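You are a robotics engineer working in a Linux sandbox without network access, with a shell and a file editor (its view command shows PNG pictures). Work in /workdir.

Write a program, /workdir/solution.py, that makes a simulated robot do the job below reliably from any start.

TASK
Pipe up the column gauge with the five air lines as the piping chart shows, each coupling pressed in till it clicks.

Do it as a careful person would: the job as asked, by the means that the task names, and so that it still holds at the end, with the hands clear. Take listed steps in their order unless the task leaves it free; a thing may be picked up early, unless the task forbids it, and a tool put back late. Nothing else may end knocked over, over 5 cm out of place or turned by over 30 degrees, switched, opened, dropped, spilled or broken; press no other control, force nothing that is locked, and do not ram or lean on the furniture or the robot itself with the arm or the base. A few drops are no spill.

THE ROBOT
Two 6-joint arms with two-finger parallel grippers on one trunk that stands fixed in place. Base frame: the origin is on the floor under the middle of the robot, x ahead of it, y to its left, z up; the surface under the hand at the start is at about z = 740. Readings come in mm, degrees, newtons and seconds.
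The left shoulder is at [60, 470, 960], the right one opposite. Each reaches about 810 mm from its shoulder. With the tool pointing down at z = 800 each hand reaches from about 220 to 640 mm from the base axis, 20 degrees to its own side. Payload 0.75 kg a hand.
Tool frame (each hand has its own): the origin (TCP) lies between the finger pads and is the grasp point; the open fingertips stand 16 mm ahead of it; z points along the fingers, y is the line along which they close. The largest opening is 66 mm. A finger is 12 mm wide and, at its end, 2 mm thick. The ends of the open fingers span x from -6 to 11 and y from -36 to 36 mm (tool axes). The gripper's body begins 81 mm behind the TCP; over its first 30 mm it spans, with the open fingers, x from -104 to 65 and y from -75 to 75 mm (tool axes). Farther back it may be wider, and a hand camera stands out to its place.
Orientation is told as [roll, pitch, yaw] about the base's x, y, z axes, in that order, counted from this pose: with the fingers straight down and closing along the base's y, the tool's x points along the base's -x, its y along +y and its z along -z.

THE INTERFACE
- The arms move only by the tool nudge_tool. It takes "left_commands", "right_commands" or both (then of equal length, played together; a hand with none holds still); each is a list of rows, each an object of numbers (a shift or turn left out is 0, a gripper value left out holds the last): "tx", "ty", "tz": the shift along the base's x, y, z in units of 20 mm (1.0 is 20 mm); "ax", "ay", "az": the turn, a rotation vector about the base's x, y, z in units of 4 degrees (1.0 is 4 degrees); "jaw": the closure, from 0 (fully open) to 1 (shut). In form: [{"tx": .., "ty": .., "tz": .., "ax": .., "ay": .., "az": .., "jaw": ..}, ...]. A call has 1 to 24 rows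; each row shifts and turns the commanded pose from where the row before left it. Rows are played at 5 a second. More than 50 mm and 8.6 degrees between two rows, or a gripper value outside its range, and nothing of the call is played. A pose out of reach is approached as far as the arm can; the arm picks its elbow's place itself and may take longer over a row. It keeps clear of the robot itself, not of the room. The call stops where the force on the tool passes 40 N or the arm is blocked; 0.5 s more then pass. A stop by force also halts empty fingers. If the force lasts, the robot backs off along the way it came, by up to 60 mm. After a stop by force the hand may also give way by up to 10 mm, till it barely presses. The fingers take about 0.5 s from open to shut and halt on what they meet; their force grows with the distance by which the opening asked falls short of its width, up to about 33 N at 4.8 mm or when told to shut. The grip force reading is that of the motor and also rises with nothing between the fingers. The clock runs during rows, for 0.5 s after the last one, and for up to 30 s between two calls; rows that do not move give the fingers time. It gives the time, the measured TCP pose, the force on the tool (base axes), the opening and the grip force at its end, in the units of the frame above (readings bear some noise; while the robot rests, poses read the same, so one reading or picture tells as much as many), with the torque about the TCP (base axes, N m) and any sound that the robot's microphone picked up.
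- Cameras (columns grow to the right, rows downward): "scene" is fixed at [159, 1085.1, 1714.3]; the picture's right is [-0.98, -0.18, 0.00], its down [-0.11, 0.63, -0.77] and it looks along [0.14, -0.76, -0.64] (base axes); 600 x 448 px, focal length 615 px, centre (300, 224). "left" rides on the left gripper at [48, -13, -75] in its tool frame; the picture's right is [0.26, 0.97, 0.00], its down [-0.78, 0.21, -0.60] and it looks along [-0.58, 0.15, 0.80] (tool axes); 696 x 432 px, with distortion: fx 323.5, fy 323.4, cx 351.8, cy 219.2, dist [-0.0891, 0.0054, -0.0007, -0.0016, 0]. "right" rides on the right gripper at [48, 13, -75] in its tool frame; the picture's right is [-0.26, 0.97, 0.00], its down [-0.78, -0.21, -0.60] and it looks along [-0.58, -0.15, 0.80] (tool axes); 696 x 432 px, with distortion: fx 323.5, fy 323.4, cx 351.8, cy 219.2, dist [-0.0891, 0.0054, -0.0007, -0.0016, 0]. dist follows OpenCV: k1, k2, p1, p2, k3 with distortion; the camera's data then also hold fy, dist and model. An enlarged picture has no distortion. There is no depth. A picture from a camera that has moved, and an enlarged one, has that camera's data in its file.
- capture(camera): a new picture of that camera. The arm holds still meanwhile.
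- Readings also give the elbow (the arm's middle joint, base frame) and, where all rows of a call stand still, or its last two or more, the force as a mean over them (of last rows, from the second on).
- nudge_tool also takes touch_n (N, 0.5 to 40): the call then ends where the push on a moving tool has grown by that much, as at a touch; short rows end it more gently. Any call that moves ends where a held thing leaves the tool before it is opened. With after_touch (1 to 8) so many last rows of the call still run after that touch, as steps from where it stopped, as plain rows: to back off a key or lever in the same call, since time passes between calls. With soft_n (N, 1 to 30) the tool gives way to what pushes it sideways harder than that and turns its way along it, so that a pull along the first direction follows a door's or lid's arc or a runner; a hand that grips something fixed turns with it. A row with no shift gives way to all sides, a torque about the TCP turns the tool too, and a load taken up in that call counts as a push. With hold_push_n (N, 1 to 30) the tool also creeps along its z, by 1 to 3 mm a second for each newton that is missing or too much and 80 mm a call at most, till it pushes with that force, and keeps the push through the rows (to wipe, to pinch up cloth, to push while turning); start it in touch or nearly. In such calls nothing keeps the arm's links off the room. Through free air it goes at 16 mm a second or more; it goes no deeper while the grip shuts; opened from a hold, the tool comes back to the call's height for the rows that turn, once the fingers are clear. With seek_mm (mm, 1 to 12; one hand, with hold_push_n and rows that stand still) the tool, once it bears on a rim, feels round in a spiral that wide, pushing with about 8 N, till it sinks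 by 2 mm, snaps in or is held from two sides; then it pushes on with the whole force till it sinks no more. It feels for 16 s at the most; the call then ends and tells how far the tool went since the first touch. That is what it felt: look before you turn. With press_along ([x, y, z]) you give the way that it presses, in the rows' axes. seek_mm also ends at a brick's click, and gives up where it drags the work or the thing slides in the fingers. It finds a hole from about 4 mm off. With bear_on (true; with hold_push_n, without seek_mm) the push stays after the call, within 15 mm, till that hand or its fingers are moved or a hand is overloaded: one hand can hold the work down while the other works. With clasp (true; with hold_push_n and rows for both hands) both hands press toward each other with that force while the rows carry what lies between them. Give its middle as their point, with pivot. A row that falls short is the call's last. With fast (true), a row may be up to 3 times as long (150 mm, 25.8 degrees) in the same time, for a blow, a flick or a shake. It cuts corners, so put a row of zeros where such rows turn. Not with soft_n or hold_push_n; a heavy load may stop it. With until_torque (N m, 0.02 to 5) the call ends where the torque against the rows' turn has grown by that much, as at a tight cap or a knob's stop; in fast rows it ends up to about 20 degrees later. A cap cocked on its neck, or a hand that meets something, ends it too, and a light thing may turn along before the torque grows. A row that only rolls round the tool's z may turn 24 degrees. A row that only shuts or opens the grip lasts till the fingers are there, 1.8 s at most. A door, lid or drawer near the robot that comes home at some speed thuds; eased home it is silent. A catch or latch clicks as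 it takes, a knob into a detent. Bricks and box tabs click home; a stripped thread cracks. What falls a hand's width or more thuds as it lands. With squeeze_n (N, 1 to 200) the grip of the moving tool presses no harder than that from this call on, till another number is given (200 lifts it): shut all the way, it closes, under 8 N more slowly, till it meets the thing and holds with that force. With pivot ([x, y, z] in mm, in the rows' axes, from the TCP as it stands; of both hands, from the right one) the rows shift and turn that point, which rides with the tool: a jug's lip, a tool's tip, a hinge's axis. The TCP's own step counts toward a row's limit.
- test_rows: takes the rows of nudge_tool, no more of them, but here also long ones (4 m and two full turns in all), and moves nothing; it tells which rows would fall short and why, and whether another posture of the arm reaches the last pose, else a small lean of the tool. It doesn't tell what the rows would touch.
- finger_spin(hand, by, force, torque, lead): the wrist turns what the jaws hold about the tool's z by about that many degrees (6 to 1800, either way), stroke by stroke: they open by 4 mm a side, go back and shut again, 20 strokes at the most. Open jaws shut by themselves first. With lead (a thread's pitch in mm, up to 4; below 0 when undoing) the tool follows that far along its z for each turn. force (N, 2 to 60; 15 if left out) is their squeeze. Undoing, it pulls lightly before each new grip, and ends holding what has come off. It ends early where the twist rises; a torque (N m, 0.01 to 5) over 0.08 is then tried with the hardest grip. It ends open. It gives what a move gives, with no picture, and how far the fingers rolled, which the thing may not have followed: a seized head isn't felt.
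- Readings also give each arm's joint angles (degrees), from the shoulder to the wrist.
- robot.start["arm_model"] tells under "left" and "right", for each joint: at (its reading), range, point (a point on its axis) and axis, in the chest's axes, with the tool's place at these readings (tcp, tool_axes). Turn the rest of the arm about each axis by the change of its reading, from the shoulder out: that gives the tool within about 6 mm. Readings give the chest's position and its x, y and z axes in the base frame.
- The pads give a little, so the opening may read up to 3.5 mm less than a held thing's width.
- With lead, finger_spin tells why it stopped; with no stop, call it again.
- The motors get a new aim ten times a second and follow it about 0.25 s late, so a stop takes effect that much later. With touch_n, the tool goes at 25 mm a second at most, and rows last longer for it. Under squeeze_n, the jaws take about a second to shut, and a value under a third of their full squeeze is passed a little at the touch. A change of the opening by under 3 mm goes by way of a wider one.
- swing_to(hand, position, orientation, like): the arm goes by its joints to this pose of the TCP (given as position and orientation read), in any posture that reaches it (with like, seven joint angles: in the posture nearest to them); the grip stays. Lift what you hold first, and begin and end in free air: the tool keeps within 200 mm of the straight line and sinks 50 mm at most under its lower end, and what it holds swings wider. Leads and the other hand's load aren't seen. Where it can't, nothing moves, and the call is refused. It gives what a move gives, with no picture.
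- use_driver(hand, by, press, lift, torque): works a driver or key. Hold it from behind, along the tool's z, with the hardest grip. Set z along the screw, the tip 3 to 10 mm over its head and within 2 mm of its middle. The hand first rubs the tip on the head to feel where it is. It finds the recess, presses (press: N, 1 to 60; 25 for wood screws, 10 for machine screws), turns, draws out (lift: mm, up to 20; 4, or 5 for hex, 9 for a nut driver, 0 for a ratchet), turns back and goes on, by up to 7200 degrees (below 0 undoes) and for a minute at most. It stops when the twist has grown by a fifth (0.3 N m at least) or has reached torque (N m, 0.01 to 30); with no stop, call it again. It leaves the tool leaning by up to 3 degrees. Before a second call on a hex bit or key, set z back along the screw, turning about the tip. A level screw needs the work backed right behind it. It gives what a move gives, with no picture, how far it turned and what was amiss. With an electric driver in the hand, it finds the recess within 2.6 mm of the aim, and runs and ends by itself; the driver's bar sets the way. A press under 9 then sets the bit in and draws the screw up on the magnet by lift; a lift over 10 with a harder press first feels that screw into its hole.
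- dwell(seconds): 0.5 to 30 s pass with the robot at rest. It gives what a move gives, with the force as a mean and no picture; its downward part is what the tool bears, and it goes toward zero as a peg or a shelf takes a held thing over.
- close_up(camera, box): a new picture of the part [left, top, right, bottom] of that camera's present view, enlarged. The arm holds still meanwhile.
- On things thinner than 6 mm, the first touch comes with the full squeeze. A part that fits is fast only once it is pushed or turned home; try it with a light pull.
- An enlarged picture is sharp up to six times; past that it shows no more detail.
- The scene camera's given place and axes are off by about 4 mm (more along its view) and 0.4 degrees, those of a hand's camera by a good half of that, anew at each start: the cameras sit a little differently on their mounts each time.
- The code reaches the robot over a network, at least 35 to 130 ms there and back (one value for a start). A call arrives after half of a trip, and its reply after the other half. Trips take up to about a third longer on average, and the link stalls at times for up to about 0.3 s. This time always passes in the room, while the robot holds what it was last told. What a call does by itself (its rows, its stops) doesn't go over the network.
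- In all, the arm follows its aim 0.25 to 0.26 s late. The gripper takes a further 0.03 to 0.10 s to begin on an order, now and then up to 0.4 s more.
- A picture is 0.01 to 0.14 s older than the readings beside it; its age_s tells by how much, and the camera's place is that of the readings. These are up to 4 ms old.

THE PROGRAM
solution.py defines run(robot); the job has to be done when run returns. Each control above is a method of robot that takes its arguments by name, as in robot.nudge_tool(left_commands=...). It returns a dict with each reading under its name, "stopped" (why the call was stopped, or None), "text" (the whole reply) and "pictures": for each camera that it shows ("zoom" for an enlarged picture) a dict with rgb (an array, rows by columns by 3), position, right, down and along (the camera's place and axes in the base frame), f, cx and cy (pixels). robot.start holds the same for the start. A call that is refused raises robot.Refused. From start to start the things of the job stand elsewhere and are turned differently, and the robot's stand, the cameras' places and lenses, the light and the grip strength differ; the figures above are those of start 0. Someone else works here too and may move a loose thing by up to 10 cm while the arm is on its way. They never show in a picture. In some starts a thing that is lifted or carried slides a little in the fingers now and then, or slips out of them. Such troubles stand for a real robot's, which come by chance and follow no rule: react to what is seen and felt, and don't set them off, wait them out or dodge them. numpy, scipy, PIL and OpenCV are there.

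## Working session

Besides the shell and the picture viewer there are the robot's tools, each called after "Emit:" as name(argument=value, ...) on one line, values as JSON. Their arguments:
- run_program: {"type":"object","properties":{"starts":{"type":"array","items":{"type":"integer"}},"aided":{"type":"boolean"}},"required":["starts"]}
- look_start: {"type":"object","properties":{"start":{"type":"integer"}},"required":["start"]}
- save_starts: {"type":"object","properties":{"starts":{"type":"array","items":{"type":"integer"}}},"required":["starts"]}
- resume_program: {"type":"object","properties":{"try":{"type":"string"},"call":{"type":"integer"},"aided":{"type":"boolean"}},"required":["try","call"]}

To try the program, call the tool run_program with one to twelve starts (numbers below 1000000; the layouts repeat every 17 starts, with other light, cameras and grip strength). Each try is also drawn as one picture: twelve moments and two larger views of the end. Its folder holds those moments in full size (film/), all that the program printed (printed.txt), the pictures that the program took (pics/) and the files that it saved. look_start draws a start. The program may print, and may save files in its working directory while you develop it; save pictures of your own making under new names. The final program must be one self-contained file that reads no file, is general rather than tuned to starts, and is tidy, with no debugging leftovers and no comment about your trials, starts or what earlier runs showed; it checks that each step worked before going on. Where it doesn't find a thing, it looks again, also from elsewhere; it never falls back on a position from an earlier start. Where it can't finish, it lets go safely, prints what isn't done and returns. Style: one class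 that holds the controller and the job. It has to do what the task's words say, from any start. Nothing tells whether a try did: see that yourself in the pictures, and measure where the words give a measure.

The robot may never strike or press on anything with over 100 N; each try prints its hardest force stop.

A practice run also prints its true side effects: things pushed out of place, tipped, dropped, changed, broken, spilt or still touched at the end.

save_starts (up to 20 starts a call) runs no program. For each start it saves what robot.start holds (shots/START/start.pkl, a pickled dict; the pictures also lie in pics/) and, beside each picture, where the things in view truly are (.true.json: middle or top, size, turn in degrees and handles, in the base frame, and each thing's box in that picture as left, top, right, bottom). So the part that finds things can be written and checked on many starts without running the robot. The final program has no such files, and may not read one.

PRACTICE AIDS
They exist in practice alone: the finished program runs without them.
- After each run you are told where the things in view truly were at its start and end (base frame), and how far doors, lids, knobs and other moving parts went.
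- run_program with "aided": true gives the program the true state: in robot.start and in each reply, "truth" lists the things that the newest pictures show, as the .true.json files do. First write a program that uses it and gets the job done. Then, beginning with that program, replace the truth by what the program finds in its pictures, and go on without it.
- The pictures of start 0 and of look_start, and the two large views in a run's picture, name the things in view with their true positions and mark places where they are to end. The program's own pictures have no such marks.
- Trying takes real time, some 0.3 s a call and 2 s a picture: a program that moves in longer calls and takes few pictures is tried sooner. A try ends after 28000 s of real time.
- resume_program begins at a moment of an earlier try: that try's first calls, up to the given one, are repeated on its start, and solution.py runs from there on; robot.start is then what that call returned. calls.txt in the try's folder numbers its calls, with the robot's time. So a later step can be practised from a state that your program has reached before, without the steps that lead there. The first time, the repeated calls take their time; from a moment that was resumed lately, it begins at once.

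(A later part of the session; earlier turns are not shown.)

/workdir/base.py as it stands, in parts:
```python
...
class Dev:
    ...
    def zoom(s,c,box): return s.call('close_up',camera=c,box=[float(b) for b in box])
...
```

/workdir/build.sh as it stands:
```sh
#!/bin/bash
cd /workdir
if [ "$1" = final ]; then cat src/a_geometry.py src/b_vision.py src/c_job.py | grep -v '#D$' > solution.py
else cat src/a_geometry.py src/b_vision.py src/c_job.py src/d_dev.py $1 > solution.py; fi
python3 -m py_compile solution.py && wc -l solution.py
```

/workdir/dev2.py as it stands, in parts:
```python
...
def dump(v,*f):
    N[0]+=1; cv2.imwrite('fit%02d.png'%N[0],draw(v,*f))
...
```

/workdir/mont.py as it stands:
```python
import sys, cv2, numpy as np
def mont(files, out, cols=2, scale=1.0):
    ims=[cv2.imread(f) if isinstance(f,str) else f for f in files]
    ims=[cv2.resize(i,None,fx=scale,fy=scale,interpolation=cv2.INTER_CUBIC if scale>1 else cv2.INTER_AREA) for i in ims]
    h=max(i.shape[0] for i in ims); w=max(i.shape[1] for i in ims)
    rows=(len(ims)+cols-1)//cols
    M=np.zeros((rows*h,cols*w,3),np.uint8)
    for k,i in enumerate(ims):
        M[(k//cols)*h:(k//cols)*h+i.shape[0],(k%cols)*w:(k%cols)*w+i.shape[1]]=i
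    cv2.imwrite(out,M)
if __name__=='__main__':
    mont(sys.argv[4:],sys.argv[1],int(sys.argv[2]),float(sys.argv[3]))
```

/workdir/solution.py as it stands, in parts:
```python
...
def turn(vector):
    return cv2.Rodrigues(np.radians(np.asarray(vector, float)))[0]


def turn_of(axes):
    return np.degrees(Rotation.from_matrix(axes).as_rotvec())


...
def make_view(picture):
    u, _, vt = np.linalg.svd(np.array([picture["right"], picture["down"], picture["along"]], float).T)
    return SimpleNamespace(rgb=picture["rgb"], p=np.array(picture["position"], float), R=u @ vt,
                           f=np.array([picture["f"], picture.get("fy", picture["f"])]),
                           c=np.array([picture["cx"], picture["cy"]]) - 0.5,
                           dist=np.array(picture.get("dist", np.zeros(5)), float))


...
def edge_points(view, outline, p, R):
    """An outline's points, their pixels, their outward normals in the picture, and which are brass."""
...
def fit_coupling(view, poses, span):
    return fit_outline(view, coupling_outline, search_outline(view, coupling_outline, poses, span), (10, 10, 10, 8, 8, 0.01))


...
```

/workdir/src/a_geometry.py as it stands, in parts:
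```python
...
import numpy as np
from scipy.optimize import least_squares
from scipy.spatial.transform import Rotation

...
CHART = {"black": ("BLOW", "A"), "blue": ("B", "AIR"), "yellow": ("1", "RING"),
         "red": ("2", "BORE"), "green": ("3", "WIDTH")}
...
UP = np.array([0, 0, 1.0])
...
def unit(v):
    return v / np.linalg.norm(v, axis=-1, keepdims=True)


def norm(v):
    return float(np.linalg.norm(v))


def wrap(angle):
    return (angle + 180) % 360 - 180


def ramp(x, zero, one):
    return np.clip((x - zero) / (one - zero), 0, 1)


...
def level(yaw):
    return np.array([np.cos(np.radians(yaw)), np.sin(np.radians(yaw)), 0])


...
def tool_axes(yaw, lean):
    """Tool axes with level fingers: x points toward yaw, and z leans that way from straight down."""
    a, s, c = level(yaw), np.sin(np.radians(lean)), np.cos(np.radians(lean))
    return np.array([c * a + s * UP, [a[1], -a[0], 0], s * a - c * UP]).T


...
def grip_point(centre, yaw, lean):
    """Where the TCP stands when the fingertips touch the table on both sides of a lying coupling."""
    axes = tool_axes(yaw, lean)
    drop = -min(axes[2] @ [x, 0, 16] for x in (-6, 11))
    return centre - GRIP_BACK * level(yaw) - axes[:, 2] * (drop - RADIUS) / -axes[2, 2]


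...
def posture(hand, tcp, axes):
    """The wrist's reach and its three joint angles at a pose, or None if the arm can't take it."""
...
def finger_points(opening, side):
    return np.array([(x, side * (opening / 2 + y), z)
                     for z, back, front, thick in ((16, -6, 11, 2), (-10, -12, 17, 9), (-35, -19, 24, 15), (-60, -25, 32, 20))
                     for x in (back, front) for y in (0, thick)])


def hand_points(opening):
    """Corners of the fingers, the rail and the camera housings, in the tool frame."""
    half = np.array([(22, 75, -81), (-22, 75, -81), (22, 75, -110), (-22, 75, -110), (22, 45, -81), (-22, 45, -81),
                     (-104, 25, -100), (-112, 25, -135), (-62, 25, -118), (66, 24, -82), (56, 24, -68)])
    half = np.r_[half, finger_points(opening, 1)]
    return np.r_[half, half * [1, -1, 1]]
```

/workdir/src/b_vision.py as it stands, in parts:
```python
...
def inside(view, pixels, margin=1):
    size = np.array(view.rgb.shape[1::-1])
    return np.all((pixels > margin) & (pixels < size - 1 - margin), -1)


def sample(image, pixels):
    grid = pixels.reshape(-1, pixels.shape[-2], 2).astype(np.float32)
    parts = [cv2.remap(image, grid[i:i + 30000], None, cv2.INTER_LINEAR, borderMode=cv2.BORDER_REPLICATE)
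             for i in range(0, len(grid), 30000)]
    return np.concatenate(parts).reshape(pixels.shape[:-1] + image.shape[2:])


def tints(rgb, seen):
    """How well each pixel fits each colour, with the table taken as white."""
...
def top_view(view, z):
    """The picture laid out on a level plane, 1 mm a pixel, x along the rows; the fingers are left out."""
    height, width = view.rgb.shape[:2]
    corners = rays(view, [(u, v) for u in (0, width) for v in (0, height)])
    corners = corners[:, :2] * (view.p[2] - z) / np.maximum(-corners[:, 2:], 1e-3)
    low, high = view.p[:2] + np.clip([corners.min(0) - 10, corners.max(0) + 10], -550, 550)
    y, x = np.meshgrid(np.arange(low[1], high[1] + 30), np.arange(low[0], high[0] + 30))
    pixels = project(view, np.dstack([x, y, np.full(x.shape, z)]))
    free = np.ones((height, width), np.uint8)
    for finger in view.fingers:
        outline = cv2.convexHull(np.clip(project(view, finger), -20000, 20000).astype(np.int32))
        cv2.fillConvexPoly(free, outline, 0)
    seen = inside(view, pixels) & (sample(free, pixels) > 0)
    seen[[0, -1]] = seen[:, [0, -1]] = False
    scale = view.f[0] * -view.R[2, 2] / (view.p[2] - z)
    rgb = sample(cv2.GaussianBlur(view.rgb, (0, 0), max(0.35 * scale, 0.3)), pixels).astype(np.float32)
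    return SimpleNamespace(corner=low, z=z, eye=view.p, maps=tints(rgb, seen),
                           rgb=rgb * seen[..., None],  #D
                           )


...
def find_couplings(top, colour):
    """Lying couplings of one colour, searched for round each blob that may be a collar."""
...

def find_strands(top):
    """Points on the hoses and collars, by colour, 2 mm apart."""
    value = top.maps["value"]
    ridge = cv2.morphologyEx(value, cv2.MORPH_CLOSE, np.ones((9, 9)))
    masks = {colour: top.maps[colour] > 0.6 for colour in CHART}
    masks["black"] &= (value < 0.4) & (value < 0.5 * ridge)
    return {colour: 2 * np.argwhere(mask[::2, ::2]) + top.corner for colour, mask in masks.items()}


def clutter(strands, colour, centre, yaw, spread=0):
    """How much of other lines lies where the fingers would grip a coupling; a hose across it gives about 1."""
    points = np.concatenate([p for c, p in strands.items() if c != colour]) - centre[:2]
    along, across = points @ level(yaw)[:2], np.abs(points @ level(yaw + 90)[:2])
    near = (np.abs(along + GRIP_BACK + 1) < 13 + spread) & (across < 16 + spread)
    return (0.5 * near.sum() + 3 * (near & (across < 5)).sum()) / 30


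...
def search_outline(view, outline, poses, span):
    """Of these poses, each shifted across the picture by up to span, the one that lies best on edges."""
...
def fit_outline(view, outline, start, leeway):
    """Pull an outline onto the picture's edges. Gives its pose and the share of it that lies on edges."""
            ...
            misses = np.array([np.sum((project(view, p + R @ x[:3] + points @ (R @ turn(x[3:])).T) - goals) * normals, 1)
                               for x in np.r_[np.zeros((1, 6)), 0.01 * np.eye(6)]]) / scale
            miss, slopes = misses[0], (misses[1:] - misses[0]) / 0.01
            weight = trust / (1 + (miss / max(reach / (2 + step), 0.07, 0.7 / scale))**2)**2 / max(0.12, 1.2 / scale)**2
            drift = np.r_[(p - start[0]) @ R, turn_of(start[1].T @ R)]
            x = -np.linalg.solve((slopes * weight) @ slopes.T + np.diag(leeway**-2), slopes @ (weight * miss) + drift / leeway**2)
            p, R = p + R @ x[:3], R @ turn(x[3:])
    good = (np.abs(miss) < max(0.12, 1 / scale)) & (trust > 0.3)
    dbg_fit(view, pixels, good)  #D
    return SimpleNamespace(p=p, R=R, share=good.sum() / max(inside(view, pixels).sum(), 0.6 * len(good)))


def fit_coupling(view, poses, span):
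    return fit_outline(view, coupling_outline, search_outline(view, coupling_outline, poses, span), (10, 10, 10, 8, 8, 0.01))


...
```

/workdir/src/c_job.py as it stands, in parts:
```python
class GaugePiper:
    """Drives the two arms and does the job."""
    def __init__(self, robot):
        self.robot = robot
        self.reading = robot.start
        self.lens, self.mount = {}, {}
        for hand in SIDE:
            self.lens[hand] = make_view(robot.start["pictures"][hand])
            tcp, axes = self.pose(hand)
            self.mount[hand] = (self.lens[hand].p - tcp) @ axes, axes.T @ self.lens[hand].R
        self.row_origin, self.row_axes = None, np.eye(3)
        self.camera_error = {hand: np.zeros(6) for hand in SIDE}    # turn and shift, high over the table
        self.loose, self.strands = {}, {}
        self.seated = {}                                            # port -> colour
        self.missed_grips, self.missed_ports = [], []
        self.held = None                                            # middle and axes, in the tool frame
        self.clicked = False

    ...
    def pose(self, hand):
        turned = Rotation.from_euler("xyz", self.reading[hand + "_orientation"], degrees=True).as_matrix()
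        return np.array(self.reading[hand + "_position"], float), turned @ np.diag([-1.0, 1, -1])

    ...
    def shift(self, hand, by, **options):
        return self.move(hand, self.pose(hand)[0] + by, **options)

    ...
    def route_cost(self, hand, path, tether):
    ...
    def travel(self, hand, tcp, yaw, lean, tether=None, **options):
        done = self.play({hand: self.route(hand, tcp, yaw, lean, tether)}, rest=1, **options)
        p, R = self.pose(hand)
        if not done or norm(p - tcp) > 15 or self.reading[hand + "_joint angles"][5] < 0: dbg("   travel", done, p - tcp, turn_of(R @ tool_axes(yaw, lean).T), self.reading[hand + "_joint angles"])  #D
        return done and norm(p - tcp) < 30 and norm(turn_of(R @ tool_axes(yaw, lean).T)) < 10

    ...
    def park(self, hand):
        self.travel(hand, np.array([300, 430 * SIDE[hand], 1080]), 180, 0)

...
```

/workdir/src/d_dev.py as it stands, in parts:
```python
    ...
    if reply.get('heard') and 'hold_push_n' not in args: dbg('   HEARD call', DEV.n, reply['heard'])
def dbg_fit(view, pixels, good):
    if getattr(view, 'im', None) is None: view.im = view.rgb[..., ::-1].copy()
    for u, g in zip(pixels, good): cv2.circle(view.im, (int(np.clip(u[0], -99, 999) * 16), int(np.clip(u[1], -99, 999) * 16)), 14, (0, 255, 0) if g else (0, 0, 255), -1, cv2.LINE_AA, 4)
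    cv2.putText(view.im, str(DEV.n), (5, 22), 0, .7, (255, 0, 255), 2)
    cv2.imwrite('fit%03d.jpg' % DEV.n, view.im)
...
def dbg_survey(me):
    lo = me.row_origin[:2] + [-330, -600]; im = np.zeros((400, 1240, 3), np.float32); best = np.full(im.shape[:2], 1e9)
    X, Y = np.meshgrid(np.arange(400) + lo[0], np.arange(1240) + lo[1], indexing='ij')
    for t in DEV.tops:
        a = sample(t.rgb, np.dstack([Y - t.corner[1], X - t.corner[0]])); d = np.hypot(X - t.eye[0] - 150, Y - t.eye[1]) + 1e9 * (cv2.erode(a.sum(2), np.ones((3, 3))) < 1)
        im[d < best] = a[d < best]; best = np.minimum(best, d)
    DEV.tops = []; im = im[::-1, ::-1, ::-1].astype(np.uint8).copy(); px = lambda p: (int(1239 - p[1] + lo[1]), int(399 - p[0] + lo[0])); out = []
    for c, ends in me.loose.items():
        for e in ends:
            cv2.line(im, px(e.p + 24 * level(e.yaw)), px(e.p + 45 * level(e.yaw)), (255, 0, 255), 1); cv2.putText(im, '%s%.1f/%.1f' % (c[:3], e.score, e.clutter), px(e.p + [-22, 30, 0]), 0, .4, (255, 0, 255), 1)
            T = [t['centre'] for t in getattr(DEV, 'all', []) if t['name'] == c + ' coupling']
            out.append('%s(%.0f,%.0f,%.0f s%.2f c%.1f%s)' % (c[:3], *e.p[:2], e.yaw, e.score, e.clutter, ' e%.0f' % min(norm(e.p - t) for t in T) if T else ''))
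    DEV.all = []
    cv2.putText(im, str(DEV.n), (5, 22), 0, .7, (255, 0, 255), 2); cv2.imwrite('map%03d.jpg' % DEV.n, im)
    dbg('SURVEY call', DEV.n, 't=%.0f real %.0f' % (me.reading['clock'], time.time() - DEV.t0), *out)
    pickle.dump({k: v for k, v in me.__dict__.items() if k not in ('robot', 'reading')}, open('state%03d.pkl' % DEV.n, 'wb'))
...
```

```bash
cd /workdir && cat runs/016_start1/pics/012_zoom.json 2>/dev/null; ls runs/016_start1/pics | sed -n 12,40p | grep png | tr '\n' ' '; grep -c close_up runs/016_start1/calls.txt; ls runs/016_start1/pics/*zoom.png | wc -l; grep close_up runs/016_start1/calls.txt | head -20 | cut -d' ' -f1 | tr '\n' ' '; head -3 runs/016_start1/calls.txt
```

```text
004_zoom.png 005_zoom.png 008_zoom.png 009_zoom.png 010_zoom.png 011_zoom.png 013_zoom.png 014_zoom.png 015_zoom.png 016_zoom.png 020_zoom.png 025_zoom.png 035_zoom.png 037_zoom.png 039_zoom.png 79
79
2 3 4 5 7 8 9 10 12 13 14 15 18 22 30 32 34 36 37 47 1 2.6 s nudge_tool
2 2.7 s close_up
3 2.8 s close_up
```

```bash
cd /workdir && cat runs/016_start1/pics/035_zoom.json; cat > lab.py <<'E'
import solution as S, numpy as np, pickle, json, glob, cv2, re, os
from types import SimpleNamespace as NS
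S.dbg_fit=lambda *a:0
def views(run):
    """call number -> lazy view"""
    calls=[int(l.split()[0]) for l in open(run+'/calls.txt') if 'close_up' in l]
    fs=sorted(glob.glob(run+'/pics/*zoom.json'),key=lambda f:int(os.path.basename(f).split('_')[0]))
    return dict(zip(calls,fs))
def load(f,mounts=None,hand=None):
    d=json.load(open(f)); d['rgb']=cv2.imread(f[:-5]+'.png')[...,::-1].copy(); v=S.make_view(d); v.fingers=[]; v.d=d
    if mounts:
        offset,mounted=mounts[hand]; v.axes=v.R@mounted.T; v.tcp=v.p-v.axes@offset
    return v
def state(run,k=0): return pickle.load(open(sorted(glob.glob(run+'/state*.pkl'))[k],'rb'))
def fits(run):
    """(kind, hand, call, logline) for each fit picture, in order"""
    ns=sorted(int(f[-7:-4]) for f in glob.glob(run+'/fit*.jpg')); out=[]; hand=None; i=0; prev=None
    for l in open(run+'/log.txt'):
        w=l.split()
        if not w: continue
        if w[0]=='STEP': hand=w[1]
        if w[0] in('lying','held','drift','nut') and l.startswith('   '):
            if w[0]=='nut' and prev=='drift': out.append(('nut2',hand,ns[i-1],l))
            elif w[0]=='nut' and prev=='held' and len(out)>1 and out[-2][0]=='drift': out.append(('nut2',hand,ns[i-2],l))
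            elif i<len(ns): out.append((w[0],hand,ns[i],l)); i+=1
            prev=w[0]
    return out
def draw(v,outline,fit):
    im=v.rgb[...,::-1].copy(); _,px,_,_=S.edge_points(v,outline,fit.p,fit.R)
    for u in px: cv2.circle(im,(int(u[0]*16),int(u[1]*16)),12,(0,0,255),-1,cv2.LINE_AA,4)
    return im
E
cat > k.py <<'E'
from lab import *
import time
np.set_printoptions(precision=1,suppress=True,linewidth=200)
nominal=S.turn([0,90-S.GRIP_LEAN,0]); ims=[]
for run in sorted(glob.glob('runs/016_start*')):
    V=views(run); M=state(run)['mount']
    for kind,hand,n,l in fits(run):
        if kind!='held': continue
        v=load(V[n],M,hand); res=[]; t=time.time()
        for z in (5,8,11,14,17):
            poses=[]
            for sw in range(-18,19,6):
                R=v.axes@nominal@S.turn([0,sw,0]); poses.append((v.tcp+v.axes@[0,0,z]+8*R[:,2],R))
            f=S.fit_coupling(v,poses,7); res.append(f)
        print(run[-2:],hand[0],n,l.split()[1],' | '.join('%.2f %s %.0f'%(f.share,(f.p-v.tcp)@v.axes,S.turn_of(v.axes.T@f.R)[1]) for f in sorted(res,key=lambda f:-f.share)[::2]),'%.1f'%(time.time()-t))
E
python3 k.py
```

```text
{"position": [336.2, 123.1, 874.6], "right": [-0.1772, 0.9629, -0.2032], "down": [-0.0867, 0.1903, 0.9779], "along": [0.9803, 0.1909, 0.0497], "f": 748.4, "cx": 316.1, "cy": 431.1, "age_s": 0.124}t0 l 33 0.76 0.77 [ 9.2  0.4 16.4] 56 | 0.76 [ 9.2  0.4 16.3] 56 | 0.75 [ 9.2  0.4 16.3] 56 0.7
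t0 r 74 0.77 0.77 [ 7.9  3.5 14. ] 60 | 0.77 [ 7.8  3.5 14.1] 60 | 0.77 [ 7.8  3.5 14.2] 60 0.7
t0 l 128 0.72 0.73 [ 5.5  0.7 16.8] 56 | 0.73 [ 5.5  0.7 16.8] 56 | 0.71 [ 5.5  0.7 16.8] 56 0.7
t0 r 171 0.61 0.69 [10.4  3.6 15.6] 58 | 0.48 [10.1  3.8 17.4] 58 | 0.46 [10.1  3.8 16.8] 59 0.7
t1 l 30 0.73 0.74 [ 5.8 -0.3 17.9] 62 | 0.73 [ 5.9 -0.3 17.9] 61 | 0.45 [ 7.  -0.6 14.1] 57 0.7
t1 l 72 0.73 0.74 [ 4.2 -0.3 20.2] 60 | 0.73 [ 4.2 -0.3 20.2] 60 | 0.73 [ 4.2 -0.3 20.3] 60 0.7
t1 r 116 0.83 0.82 [ 7.7 -0.6 18.2] 55 | 0.82 [ 7.7 -0.6 18.2] 55 | 0.80 [ 7.7 -0.6 18.2] 55 0.7
t1 l 157 0.80 0.78 [ 3.6 -0.4 18. ] 54 | 0.78 [ 3.7 -0.4 17.8] 54 | 0.75 [ 3.5 -0.3 18.3] 54 0.7
t1 l 205 0.58 0.70 [ 3.6 -0.4 18.1] 59 | 0.70 [ 3.6 -0.4 18.1] 59 | 0.57 [ 5.8 -0.8 11.7] 51 0.7
t2 l 31 0.80 0.80 [ 7.2 -0.5 15.1] 53 | 0.80 [ 7.2 -0.5 15.1] 53 | 0.80 [ 7.2 -0.5 15.1] 53 0.7
t2 r 75 0.72 0.73 [ 4.7 -1.3 18.2] 61 | 0.72 [ 4.7 -1.3 18.1] 61 | 0.49 [ 6.3 -1.1 17.6] 48 0.7
t2 r 102 0.73 0.73 [ 4.1 -1.4 18.2] 62 | 0.72 [ 4.1 -1.4 18.2] 62 | 0.56 [ 6.9 -0.8  9.6] 50 0.7
t2 r 130 0.48 0.73 [ 4.  -1.4 18.2] 62 | 0.72 [ 4.  -1.4 18.2] 62 | 0.48 [ 5.8 -0.8  9.7] 38 0.7
t2 l 168 0.73 0.74 [10.8 -0.5 15.5] 57 | 0.73 [10.8 -0.4 15.6] 57 | 0.73 [10.8 -0.5 15.5] 57 0.7
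t2 r 239 0.60 0.61 [ 5.3 -1.1 17. ] 55 | 0.59 [ 5.3 -1.1 17. ] 55 | 0.40 [ 7.3 -0.8 11.3] 50 0.6
t3 r 32 0.71 0.71 [ 5.4  0.5 14.5] 58 | 0.71 [ 5.3  0.5 14.6] 58 | 0.70 [ 5.8  0.7 13.2] 56 0.5
t3 r 86 0.76 0.79 [ 6.7  0.6 14.1] 59 | 0.77 [ 6.6  0.5 14.5] 60 | 0.77 [ 6.6  0.5 14.5] 60 0.5
t3 r 138 0.77 0.77 [ 6.2  0.6 13.5] 58 | 0.77 [ 6.2  0.6 13.5] 58 | 0.57 [ 5.4  0.6 16. ] 61 0.5
t3 r 183 0.70 0.71 [ 5.2  0.7 15.9] 56 | 0.69 [ 5.2  0.7 15.9] 56 | 0.62 [ 5.6  0.6 14.7] 54 0.5
t4 l 30 0.72 0.80 [ 6.4 -0.8 14.1] 59 | 0.72 [ 6.2 -0.8 14.6] 60 | 0.72 [ 6.2 -0.8 14.6] 60 0.5
t4 r 73 0.83 0.83 [ 8.1 -2.1 15.4] 59 | 0.83 [ 8.  -2.1 15.5] 59 | 0.83 [ 8.  -2.1 15.4] 59 0.5
t4 l 118 0.78 0.80 [ 5.9 -0.8 14.5] 58 | 0.77 [ 5.9 -0.8 14.5] 58 | 0.76 [ 5.9 -0.8 14.5] 58 0.5
t4 l 160 0.76 0.76 [ 7.7 -0.8 14.7] 58 | 0.75 [ 7.7 -0.8 14.7] 58 | 0.75 [ 7.7 -0.8 14.7] 58 0.5
t5 l 61 0.88 0.88 [ 7.1  0.6 13.6] 59 | 0.88 [ 7.1  0.6 13.6] 59 | 0.87 [ 7.1  0.6 13.6] 59 0.6
t5 r 103 0.73 0.74 [ 4.4 -0.8 16.4] 56 | 0.73 [ 4.4 -0.8 16.4] 56 | 0.51 [ 8.2 -0.4 12.3] 38 0.5
t5 r 152 0.69 0.70 [ 4.7 -1.1 17.3] 61 | 0.69 [ 4.7 -1.1 17.3] 61 | 0.67 [ 5.4 -0.9 15.3] 58 0.5
t5 r 201 0.61 0.62 [ 5.5 -1.  17.4] 65 | 0.58 [ 6.2 -0.8 15.2] 61 | 0.57 [ 6.2 -0.8 15.2] 61 0.5
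t5 l 253 0.68 0.67 [ 6.6  0.5 13.5] 59 | 0.67 [ 6.6  0.5 13.5] 59 | 0.66 [ 6.6  0.5 13.5] 59 0.5
t8 l 32 0.77 0.77 [ 6.8 -0.8 13.2] 59 | 0.77 [ 6.8 -0.8 13.2] 59 | 0.77 [ 6.8 -0.8 13.3] 59 0.5
t8 l 117 0.77 0.75 [ 8.6 -0.8 14.4] 59 | 0.75 [ 8.6 -0.8 14.4] 59 | 0.75 [ 8.6 -0.8 14.4] 59 0.5
t8 r 164 0.74 0.75 [ 8.5  0.7 14.7] 59 | 0.74 [ 8.5  0.7 14.7] 59 | 0.74 [ 8.5  0.7 14.7] 59 0.5
t8 r 217 0.78 0.78 [ 4.9  0.8 13.5] 60 | 0.77 [ 4.9  0.8 13.5] 60 | 0.77 [ 4.8  0.8 13.5] 60 0.5
t9 r 33 0.67 0.67 [ 9.1  1.  12.9] 60 | 0.67 [ 9.1  1.  12.9] 60 | 0.66 [ 9.1  1.  12.8] 60 0.5
t9 r 81 0.63 0.66 [ 7.9  1.4 10.8] 55 | 0.65 [ 7.9  1.4 10.8] 55 | 0.63 [ 7.9  1.5 10.6] 55 0.5
t9 l 137 0.77 0.77 [ 6.5  3.3 12.2] 65 | 0.77 [ 6.5  3.3 12.2] 65 | 0.76 [ 6.2  3.4 12.3] 63 0.6
t9 r 187 0.71 0.72 [ 7.8  1.  13.8] 58 | 0.71 [ 7.8  1.  13.8] 58 | 0.70 [ 7.8  1.  13.8] 58 0.6
```

```bash
cd /workdir && python3 - <<'E'
s=open('src/b_vision.py').read()
old=s[s.index('def find_strands(top):'):s.index('def clutter(')]
new='''def hose_maps(top):
    """How well each pixel fits each line's hose; black has to be a thin dark ridge, which a shadow is not."""
    value = top.maps["value"]
    ridge = cv2.morphologyEx(value, cv2.MORPH_CLOSE, np.ones((9, 9)))
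    maps = {colour: top.maps[colour] for colour in CHART}
    maps["black"] = (maps["black"] * ramp(value, 0.45, 0.33) * ramp(value / (ridge + 0.01), 0.6, 0.4)).astype(np.float32)
    return maps


def find_strands(top):
    """Points on the hoses and collars, by colour, 2 mm apart."""
    return {colour: 2 * np.argwhere(m[::2, ::2] > 0.6) + top.corner for colour, m in hose_maps(top).items()}


def find_crossings(top):
    """Where one line lies over another: the lower one goes on straight at both sides of the upper one."""
    maps = {colour: cv2.GaussianBlur(m, (0, 0), 0.8) for colour, m in hose_maps(top).items()}
    angles = np.radians(np.arange(0, 360, 5))
    fan = np.c_[np.sin(angles), np.cos(angles)][:, None] * np.arange(4, 28, 2.0)[:, None]
    found = []
    for upper, lower in permutations(CHART, 2):
        near = cv2.dilate(maps[lower], np.ones((11, 11))) > 0.6
        points = np.argwhere(near & (maps[upper] > 0.7) & (maps[lower] < 0.25))[:4000]
        if len(points):
            runs = uniform_filter1d(sample(maps[lower], points[:, None, None, ::-1] + fan), 6)[..., 3:-2].max(2)
            score = np.max([np.minimum(runs, np.roll(runs, 36 + bend, 1)) for bend in (-1, 0, 1)], 0).max(1)
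            if score.max() > 0.5:
                found.append(SimpleNamespace(upper=upper, lower=lower, p=points[score.argmax()] + top.corner, score=score.max()))
    return found


'''
s=s.replace(old,new)
old=s[s.index('def fit_coupling('):]
new='''def best_fit(view, outline, groups, span, leeway):
    """Search and fit from each group of poses, and keep the fit that lies best on the edges."""
    fits = [fit_outline(view, outline, search_outline(view, outline, poses, span), leeway) for poses in groups]
    fit = max(fits, key=lambda fit: fit.share)
    dbg_fit(view, fit)  #D
    return fit


def fit_coupling(view, groups, span):
    return best_fit(view, coupling_outline, groups, span, (10, 10, 10, 8, 8, 0.01))


def fit_nut(view, place, axes, span):
    depths = np.linspace(-span, span, 3 * int(span / 10 + 1)).reshape(3, -1)
    groups = [[(place + depth * unit(place - view.p), axes) for depth in group] for group in depths]
    return best_fit(view, nut_outline, groups, span, (10, 10, 10, 6, 6, 10))
'''
s=s.replace(old,new)
s=s.replace('''    dbg_fit(view, pixels, good)  #D
    return SimpleNamespace(p=p, R=R, share=good.sum() / max(inside(view, pixels).sum(), 0.6 * len(good)))''','''    fit = SimpleNamespace(p=p, R=R, share=good.sum() / max(inside(view, pixels).sum(), 0.6 * len(good)))
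    fit.pixels, fit.good = pixels, good  #D
    return fit''')
s=s.replace('''    return SimpleNamespace(corner=low, z=z, eye=view.p, maps=tints(rgb, seen),
                           rgb=rgb * seen[..., None],  #D
                           )''','''    top = SimpleNamespace(corner=low, z=z, eye=view.p, maps=tints(rgb, seen))
    top.rgb = rgb * seen[..., None]  #D
    return top''')
open('src/b_vision.py','w').write(s)
s=open('src/a_geometry.py').read()
s=s.replace('from types import','from itertools import permutations\nfrom types import').replace('from scipy.optimize','from scipy.ndimage import uniform_filter1d\nfrom scipy.optimize')
open('src/a_geometry.py','w').write(s)
s=open('src/d_dev.py').read()
s=s.replace("def dbg_fit(view, pixels, good):\n","def dbg_fit(view, fit):\n    pixels, good = fit.pixels, fit.good\n")
open('src/d_dev.py','w').write(s)
E
./build.sh; sed -n 1,30p vis0.py | cut -c1-200; ls -d runs/011* runs/012* | tr '\n' ' '; grep -c close_up runs/011_start17/calls.txt
```

```text
1110 solution.py
from base import *
from fit import *
import mont
def pics(run):
    L=pickle.load(open(run+'/log.pkl','rb')); last=L[0][2]; out=[]
    for i,(n,k,r) in enumerate(L):
        if 'left_position' in r: last=r
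        for c,p in r['pictures'].items():
            cam=make_view(p); cam.name=k.get('camera',c); cam.state=last; cam.i=i; cam.zoom=c=='zoom'; cam.truth=r.get('truth'); out.append(cam)
    return out
runs/011_start17 runs/011_start18 runs/011_start19 runs/011_start20 runs/011_start21 runs/011_start22 runs/011_start23 runs/011_start24 runs/011_start25 runs/012_start26 runs/012_start27 runs/012_start28 runs/012_start29 runs/012_start30 runs/012_start31 runs/012_start32 runs/012_start33 8
```

```bash
cd /workdir && cat > k.py <<'E'
from lab import *
from mont import mont
import time
ims=[]
for run in sorted(glob.glob('runs/011_start*')+glob.glob('runs/012_start*')):
    fs=list(views(run).values()); X=[]; t=time.time()
    for f in fs:
        v=load(f); top=S.top_view(v,747)
        for c in S.find_crossings(top):
            if 200<c.p[0]<560 and abs(c.p[1])<560:
                q=c.p-top.corner; c.im=cv2.resize(cv2.getRectSubPix(top.rgb.astype(np.uint8),(64,40),(float(q[1]),float(q[0])))[::-1,::-1,::-1],None,fx=2.4,fy=2.4,interpolation=cv2.INTER_CUBIC); X.append(c)
    seen=[]
    for c in sorted(X,key=lambda c:-c.score):
        if any(o.upper==c.upper and o.lower==c.lower and S.norm(o.p-c.p)<40 for o in seen): continue
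        seen.append(c); cv2.putText(c.im,'%s %s>%s %.2f'%(run[-2:],c.upper[:3],c.lower[:3],c.score),(2,11),0,.42,(255,0,255),1); ims.append(c.im)
print(len(ims),time.time()-t); mont(ims,'v/m.jpg',9,1)
E
python3 k.py
```

```text
362 0.9627408981323242
```

View /workdir/v/m.jpg

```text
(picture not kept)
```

```bash
cd /workdir && python3 - <<'E'
s=open('src/b_vision.py').read()
old=s[s.index('def find_crossings(top):'):s.index('def clutter(')]
new='''def join_tops(tops, corner, shape, colours):
    """One map of the hoses from several top views, each shifted till these lines agree with the earlier views."""
    whole = SimpleNamespace(corner=corner, hoses={colour: np.zeros(shape, np.float32) for colour in CHART})
    remoteness = np.full(shape, np.inf)
    whole.rgb = np.zeros(shape + (3,), np.float32)  #D
    for top in tops:
        def placed(image):
            x, y = top.corner - corner
            return cv2.warpAffine(image.astype(np.float32), np.array([[1, 0, y], [0, 1, x]]), shape[::-1])

        def overlap(old, new):
            return np.maximum(cv2.matchTemplate(np.pad(old.astype(np.float32), 14), placed(new), cv2.TM_CCORR), 0)

        common, old, new = np.zeros((3, 29, 29))
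        for colour in colours:
            common += overlap(whole.hoses[colour], top.hoses[colour])
            old += overlap(whole.hoses[colour]**2, top.seen)
            new += overlap(remoteness < np.inf, top.hoses[colour]**2)
        shifts = np.mgrid[-14:15, -14:15].reshape(2, -1).T
        top.shift = shifts[np.argmax((common / (np.sqrt(old * new) + 100)).ravel() - 4e-4 * np.sum(shifts**2, 1))]
        top.corner = top.corner + top.shift
        rows, columns = np.indices(shape)
        distance = np.hypot(rows + corner[0] - top.eye[0] - 100, columns + corner[1] - top.eye[1])
        better = (distance < remoteness) & (cv2.erode(placed(top.seen), np.ones((7, 7))) > 0.9)
        remoteness[better] = distance[better]
        for colour in CHART:
            whole.hoses[colour][better] = placed(top.hoses[colour])[better]
        whole.rgb[better] = placed(top.rgb)[better]  #D
    return whole


def trace_hose(whole, first, second):
    """The course of the hose between two lying couplings: the way that keeps best to its colour."""
    fit = cv2.GaussianBlur(whole.hoses[first.colour], (0, 0), 0.8)
    cost, index = (1 + 12 * (1 - fit)**2).ravel(), np.arange(fit.size).reshape(fit.shape)
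    a = np.tile(index[1:-1, 1:-1].ravel(), 4)
    b = a + np.repeat([1, fit.shape[1], fit.shape[1] - 1, fit.shape[1] + 1], len(a) // 4)
    graph = csr_matrix(((cost[a] + cost[b]) * np.repeat([1, 1, 1.41, 1.41], len(a) // 4), (a, b)), (fit.size, fit.size))
    start, node = (index[tuple(np.clip((end.p - 17 * level(end.yaw))[:2] - whole.corner, 1, np.array(fit.shape) - 2).astype(int))]
                   for end in (first, second))
    before = dijkstra(graph, False, start, return_predecessors=True)[1]
    nodes = []
    while node >= 0:
        nodes.append(node)
        node = before[node]
    return np.c_[np.unravel_index(nodes, fit.shape)]


def find_crossings(whole, loose):
    """Where one loose line lies over another: the course of the lower one shows the upper one's colour."""
    courses = {colour: trace_hose(whole, *ends) for colour, ends in loose.items() if len(ends) == 2}
    found = []
    for upper, lower in permutations(courses, 2):
        course = courses[lower]
        own, other = (whole.hoses[colour][tuple(course.T)] for colour in (lower, upper))
        cover = (other * (1 - own)) * (cdist(course, courses[upper]).min(1) < 3)
        for end in loose[upper]:
            body = (end.p + np.arange(-18, 10, 3)[:, None] * level(end.yaw))[:, :2] - whole.corner
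            cover = np.maximum(cover, 0.5 * (1 - own) * (cdist(course, body).min(1) < 5))
        cover = np.convolve(cover, np.ones(7), "same")
        if cover.max() > 1:
            found.append(SimpleNamespace(upper=upper, lower=lower, p=course[cover.argmax()] + whole.corner, score=cover.max()))
    whole.courses = courses  #D
    return found


'''
s=s.replace(old,new)
old=s[s.index('def hose_maps(top):'):s.index('def join_tops(')]
new='''def hose_maps(maps):
    """How well each pixel fits each line's hose; black has to be a thin dark ridge, which a shadow is not."""
    value = maps["value"]
    ridge = cv2.morphologyEx(value, cv2.MORPH_CLOSE, np.ones((17, 17)))
    hoses = {colour: maps[colour] for colour in CHART}
    hoses["black"] = (maps["grey"] * ramp(value / (ridge + 0.01), 0.5, 0.3) * (value > 0)).astype(np.float32)
    return hoses


def find_strands(top):
    """Points on the hoses and collars, by colour, 2 mm apart."""
    return {colour: 2 * np.argwhere(m[::2, ::2] > 0.6) + top.corner for colour, m in top.hoses.items()}


'''
s=s.replace(old,new)
s=s.replace('''    top = SimpleNamespace(corner=low, z=z, eye=view.p, maps=tints(rgb, seen))
''','''    maps = tints(rgb, seen)
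    top = SimpleNamespace(corner=low, z=z, eye=view.p, seen=seen, maps=maps, hoses=hose_maps(maps))
''')
open('src/b_vision.py','w').write(s)
s=open('src/a_geometry.py').read()
s=s.replace('from scipy.ndimage import uniform_filter1d\n','').replace('from scipy.spatial.transform','from scipy.sparse import csr_matrix\nfrom scipy.sparse.csgraph import dijkstra\nfrom scipy.spatial.distance import cdist\nfrom scipy.spatial.transform')
open('src/a_geometry.py','w').write(s)
E
./build.sh; cat > k.py <<'E'
from lab import *
from mont import mont
import time,sys
ims=[];maps=[]
for run in sorted(glob.glob('runs/016_start*')):
    st=state(run); V=views(run); n=int(sorted(glob.glob(run+'/state*.pkl'))[0][-7:-4]); tops=[]; t=time.time()
    for k,c in enumerate([c for c in V if c<=n][-8:]):
        hand='left' if k%4<2 else 'right'; v=load(V[c],st['mount'],hand); e=st['camera_error'][hand]; off,mt=st['mount'][hand]
        v.tcp=v.tcp+e[3:]; v.R=S.turn(e[:3])@v.R; v.axes=v.R@mt.T; v.p=v.tcp+v.axes@off; v.fingers=[v.tcp+S.finger_points(0,s)@v.axes.T for s in(1,-1)]
        tops.append(S.top_view(v,747))
    found=[[e for c in S.CHART for e in S.find_couplings(t_,c)] for t_ in tops]
    W=S.join_tops(tops,st['row_origin'][:2]+[-320,-600],(290,1240),list(S.CHART))
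    loose={}
    for t_,f in zip(tops,found):
        for e in f: e.p[:2]+=t_.shift
    for c in S.CHART:
        loose[c]=[max([e for f in found for e in f if e.colour==c and S.norm(e.p-o.p)<22],key=lambda e:e.score) for o in st['loose'][c]]
    X=S.find_crossings(W,loose)
    print(run[-2:],[tuple(t_.shift.tolist()) for t_ in tops],'%.1f'%(time.time()-t))
    im=W.rgb.astype(np.uint8)
    for c in X:
        q=c.p-W.corner; I=cv2.resize(cv2.getRectSubPix(im,(64,40),(float(q[1]),float(q[0])))[::-1,::-1,::-1],None,fx=3,fy=3,interpolation=cv2.INTER_CUBIC)
        cv2.putText(I,'%s %s>%s %.1f'%(run[-2:],c.upper[:3],c.lower[:3],c.score),(2,13),0,.5,(255,0,255),1); ims.append(I)
    im=im.copy(); 
    for c,P in W.courses.items(): im[tuple(P[::4].T)]=(255,255,255)
    maps.append(im[::-1,::-1,::-1])
mont(ims,'v/m.jpg',7,1); mont(maps[:4],'v/m2.jpg',1,1)
E
python3 k.py
```

```text
1162 solution.py
t0 [(0, 0), (0, 0), (2, 14), (1, -1), (4, -3), (3, -3), (2, 14), (2, 2)] 4.2
t1 [(0, 0), (0, 0), (6, 12), (-4, 9), (-2, -1), (-3, -1), (9, 10), (-1, 8)] 3.1
t2 [(0, 0), (0, 0), (0, 0), (3, -1), (-1, 1), (0, 0), (2, 7), (3, 7)] 3.4
t3 [(0, 0), (0, 0), (-2, 9), (0, 8), (3, 0), (2, 0), (-2, 9), (0, 8)] 3.3
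t4 [(0, 0), (0, 0), (0, 12), (-1, -3), (1, 0), (0, -3), (0, 14), (1, 3)] 4.0
t5 [(0, 0), (0, 0), (-2, 14), (-1, 4), (-6, 8), (-4, 4), (-5, 11), (-4, 1)] 4.1
t8 [(0, 0), (0, 0), (0, 0), (0, 1), (-2, 3), (-2, 3), (-1, -2), (-1, -1)] 3.8
t9 [(0, 0), (0, 0), (0, 0), (10, -2), (-2, 4), (-3, 2), (-1, 1), (9, 0)] 3.4
```

View /workdir/v/m.jpg

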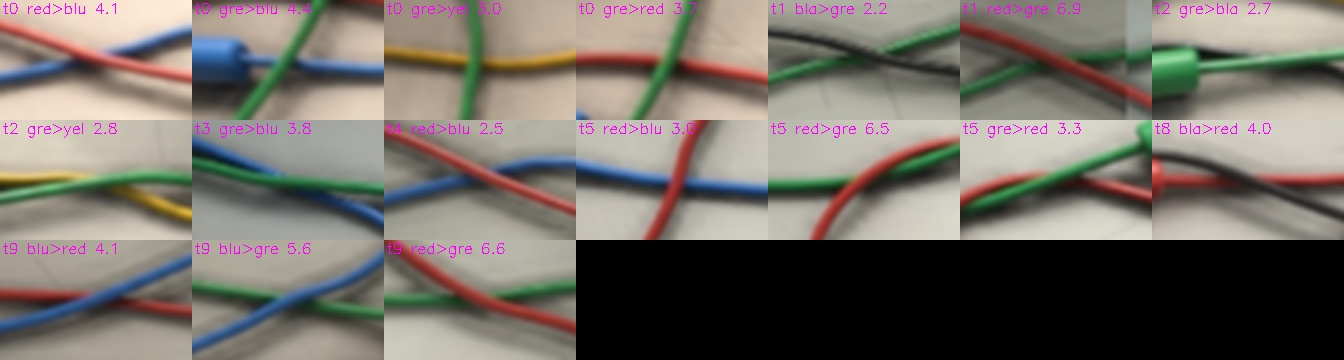

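```bash
cd /workdir/runs && ls 016_start0/fit0[0-4]*; python3 ../mont.py ../v/m.jpg 3 0.66 $(ls 016_start0/fit0[0-4]* | head -3) 016_start2/fit0{18,22,31}.jpg 016_start2/scene038.jpg 016_start8/scene084.jpg 014_start0/lost534.jpg
```

```text
016_start0/fit018.jpg
016_start0/fit022.jpg
016_start0/fit033.jpg
016_start0/fit035.jpg
016_start0/fit038.jpg
```

View /workdir/v/m.jpg

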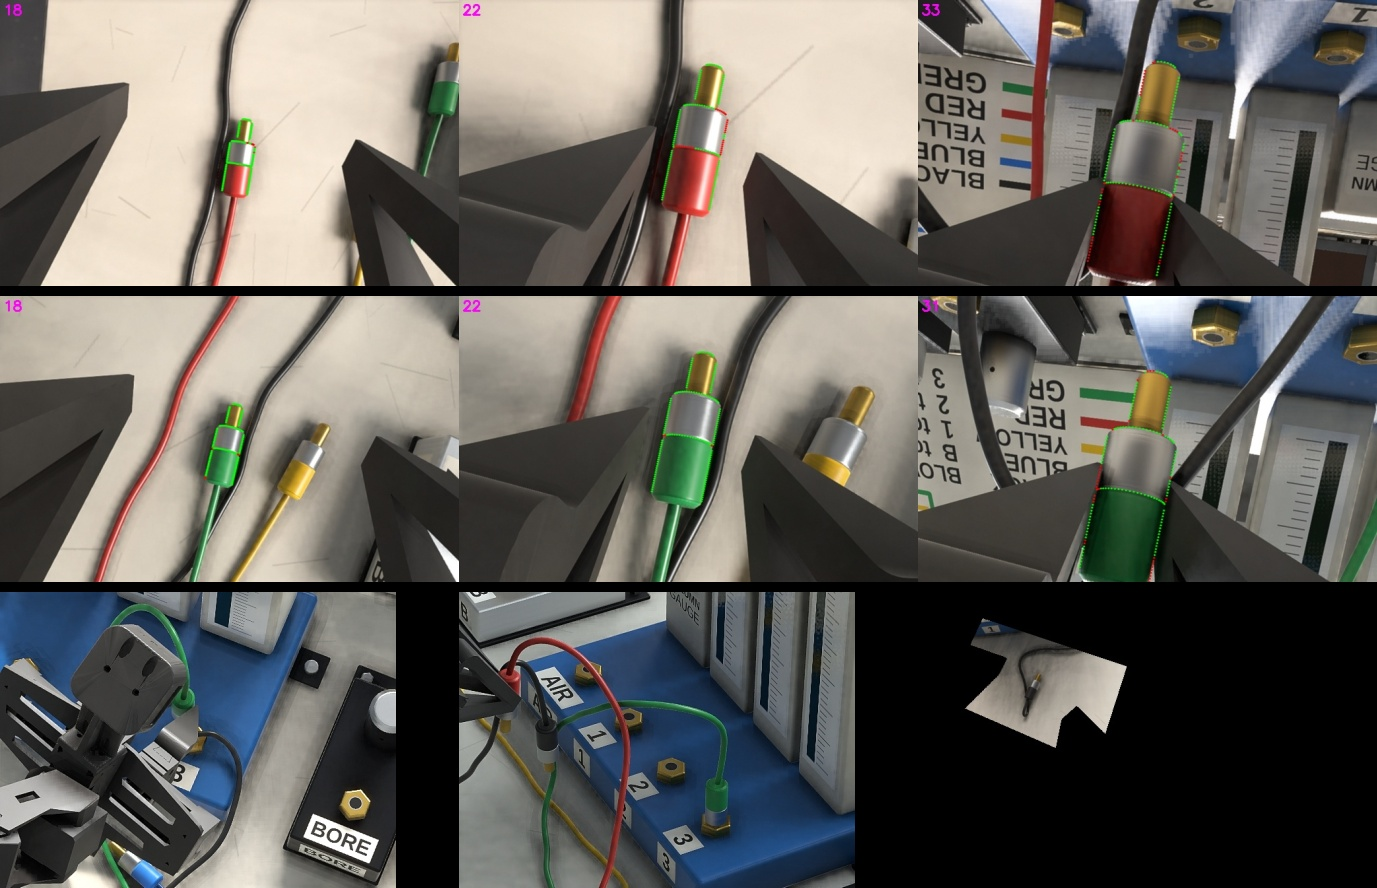

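```bash
cd /workdir && cat > x/e3.py <<'E'

def run(robot):
    me = GaugePiper(robot); out = []; rng = np.random.default_rng(0)
    me.park('left'); me.travel('right', np.array([380, -150, 900.]), 180, 0)
    p0, R0 = me.pose('right'); t = time.time()
    while len(out) < 900 and time.time() - t < 400:
        c = np.array([rng.uniform(200, 420), rng.uniform(-330, 200), 747]); yaw = rng.uniform(-180, 180); lean = rng.choice([0, 33, 33, -57])
        if lean < 0: yaw = 180 + rng.uniform(-60, 60); c[2] = rng.uniform(820, 880); c[0] += 100
        tcp, R = grip_point(c, yaw, lean), tool_axes(yaw, lean)
        if not posture('right', tcp, R) or (tcp + hand_points(25) @ R.T)[:, 0].min() > 270: continue
        ps = posture('right', tcp, R); s0 = posture('right', p0, R0).spin
        best = None
        for sw in (wrap(yaw - 180), wrap(yaw - 180) - np.copysign(360, wrap(yaw - 180))):
            path = [(p0, tool_axes(180 + sw * k / 4, 0)) for k in range(1, 5)] + [(p0 + (tcp + 60 * UP - p0) * k / 4, tool_axes(yaw, lean * k / 4)) for k in range(1, 5)] + [(tcp, R)]
            fine = [(p0, tool_axes(180 + sw * k / 12, 0)) for k in range(13)] + path[4:]
            cost = me.route_cost('right', fine, None)
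            if best is None or cost < best[0]: best = cost, path
        if best[0] > 150: continue
        rows = [dict(zip(("tx", "ty", "tz", "ax", "ay", "az"), np.r_[(q - p) / 20, turn_of(S @ Q.T) / 4].tolist())) for (p, Q), (q, S) in zip([(p0, R0)] + best[1], best[1])]
        r = robot.test_rows(right_commands=rows); out.append((tcp, yaw, lean, {k: v for k, v in r.items() if k != 'pictures'}))
    pickle.dump(out, open('probe.pkl', 'wb')); print(len(out))
E
./build.sh x/e3.py
```

```text
1183 solution.py
```

Emit:
run_program(starts=[5], aided=true)

```text
start 5: the program ran to its end; ended at 60 s after 902 calls; force stops 0; side effects: none; picture: runs/017_start5/film.png
truly, at the start (base frame, mm): black air line middle [346.0, 295.0, 743.0]; black coupling middle [369.0, 465.0, 747.0], turned -7.0 degrees; black coupling middle [325.0, 124.0, 747.0], turned -6.0 degrees; blue air line middle [307.0, -182.0, 743.0]; blue coupling middle [323.0, -2.0, 747.0], turned -11.0 degrees; blue coupling middle [292.0, -363.0, 747.0], turned -9.0 degrees; yellow air line middle [450.0, -27.0, 742.0]; yellow coupling middle [468.0, 254.0, 747.0], turned -6.0 degrees; yellow coupling middle [432.0, -308.0, 747.0], turned -6.0 degrees; red air line middle [329.0, -86.0, 745.0]; red coupling middle [346.0, 29.0, 747.0], turned -84.0 degrees; red coupling middle [376.0, -252.0, 747.0], turned 171.0 degrees; green air line middle [404.0, 59.0, 744.0]; green coupling middle [433.0, 328.0, 747.0], turned -7.0 degrees; green coupling middle [414.0, -207.0, 747.0], turned -154.0 degrees
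truly, at the end (base frame, mm): black air line middle [346.0, 295.0, 743.0]; black coupling middle [369.0, 465.0, 747.0], turned -7.0 degrees; black coupling middle [325.0, 124.0, 747.0], turned -6.0 degrees; blue air line middle [307.0, -182.0, 743.0]; blue coupling middle [323.0, -2.0, 747.0], turned -11.0 degrees; blue coupling middle [292.0, -363.0, 747.0], turned -9.0 degrees; yellow air line middle [450.0, -27.0, 742.0]; yellow coupling middle [468.0, 254.0, 747.0], turned -6.0 degrees; yellow coupling middle [432.0, -308.0, 747.0], turned -6.0 degrees; red air line middle [329.0, -86.0, 745.0]; red coupling middle [346.0, 29.0, 747.0], turned -84.0 degrees; red coupling middle [376.0, -252.0, 747.0], turned 171.0 degrees; green air line middle [404.0, 59.0, 744.0]; green coupling middle [433.0, 328.0, 747.0], turned -7.0 degrees; green coupling middle [414.0, -207.0, 747.0], turned -154.0 degrees
900
```

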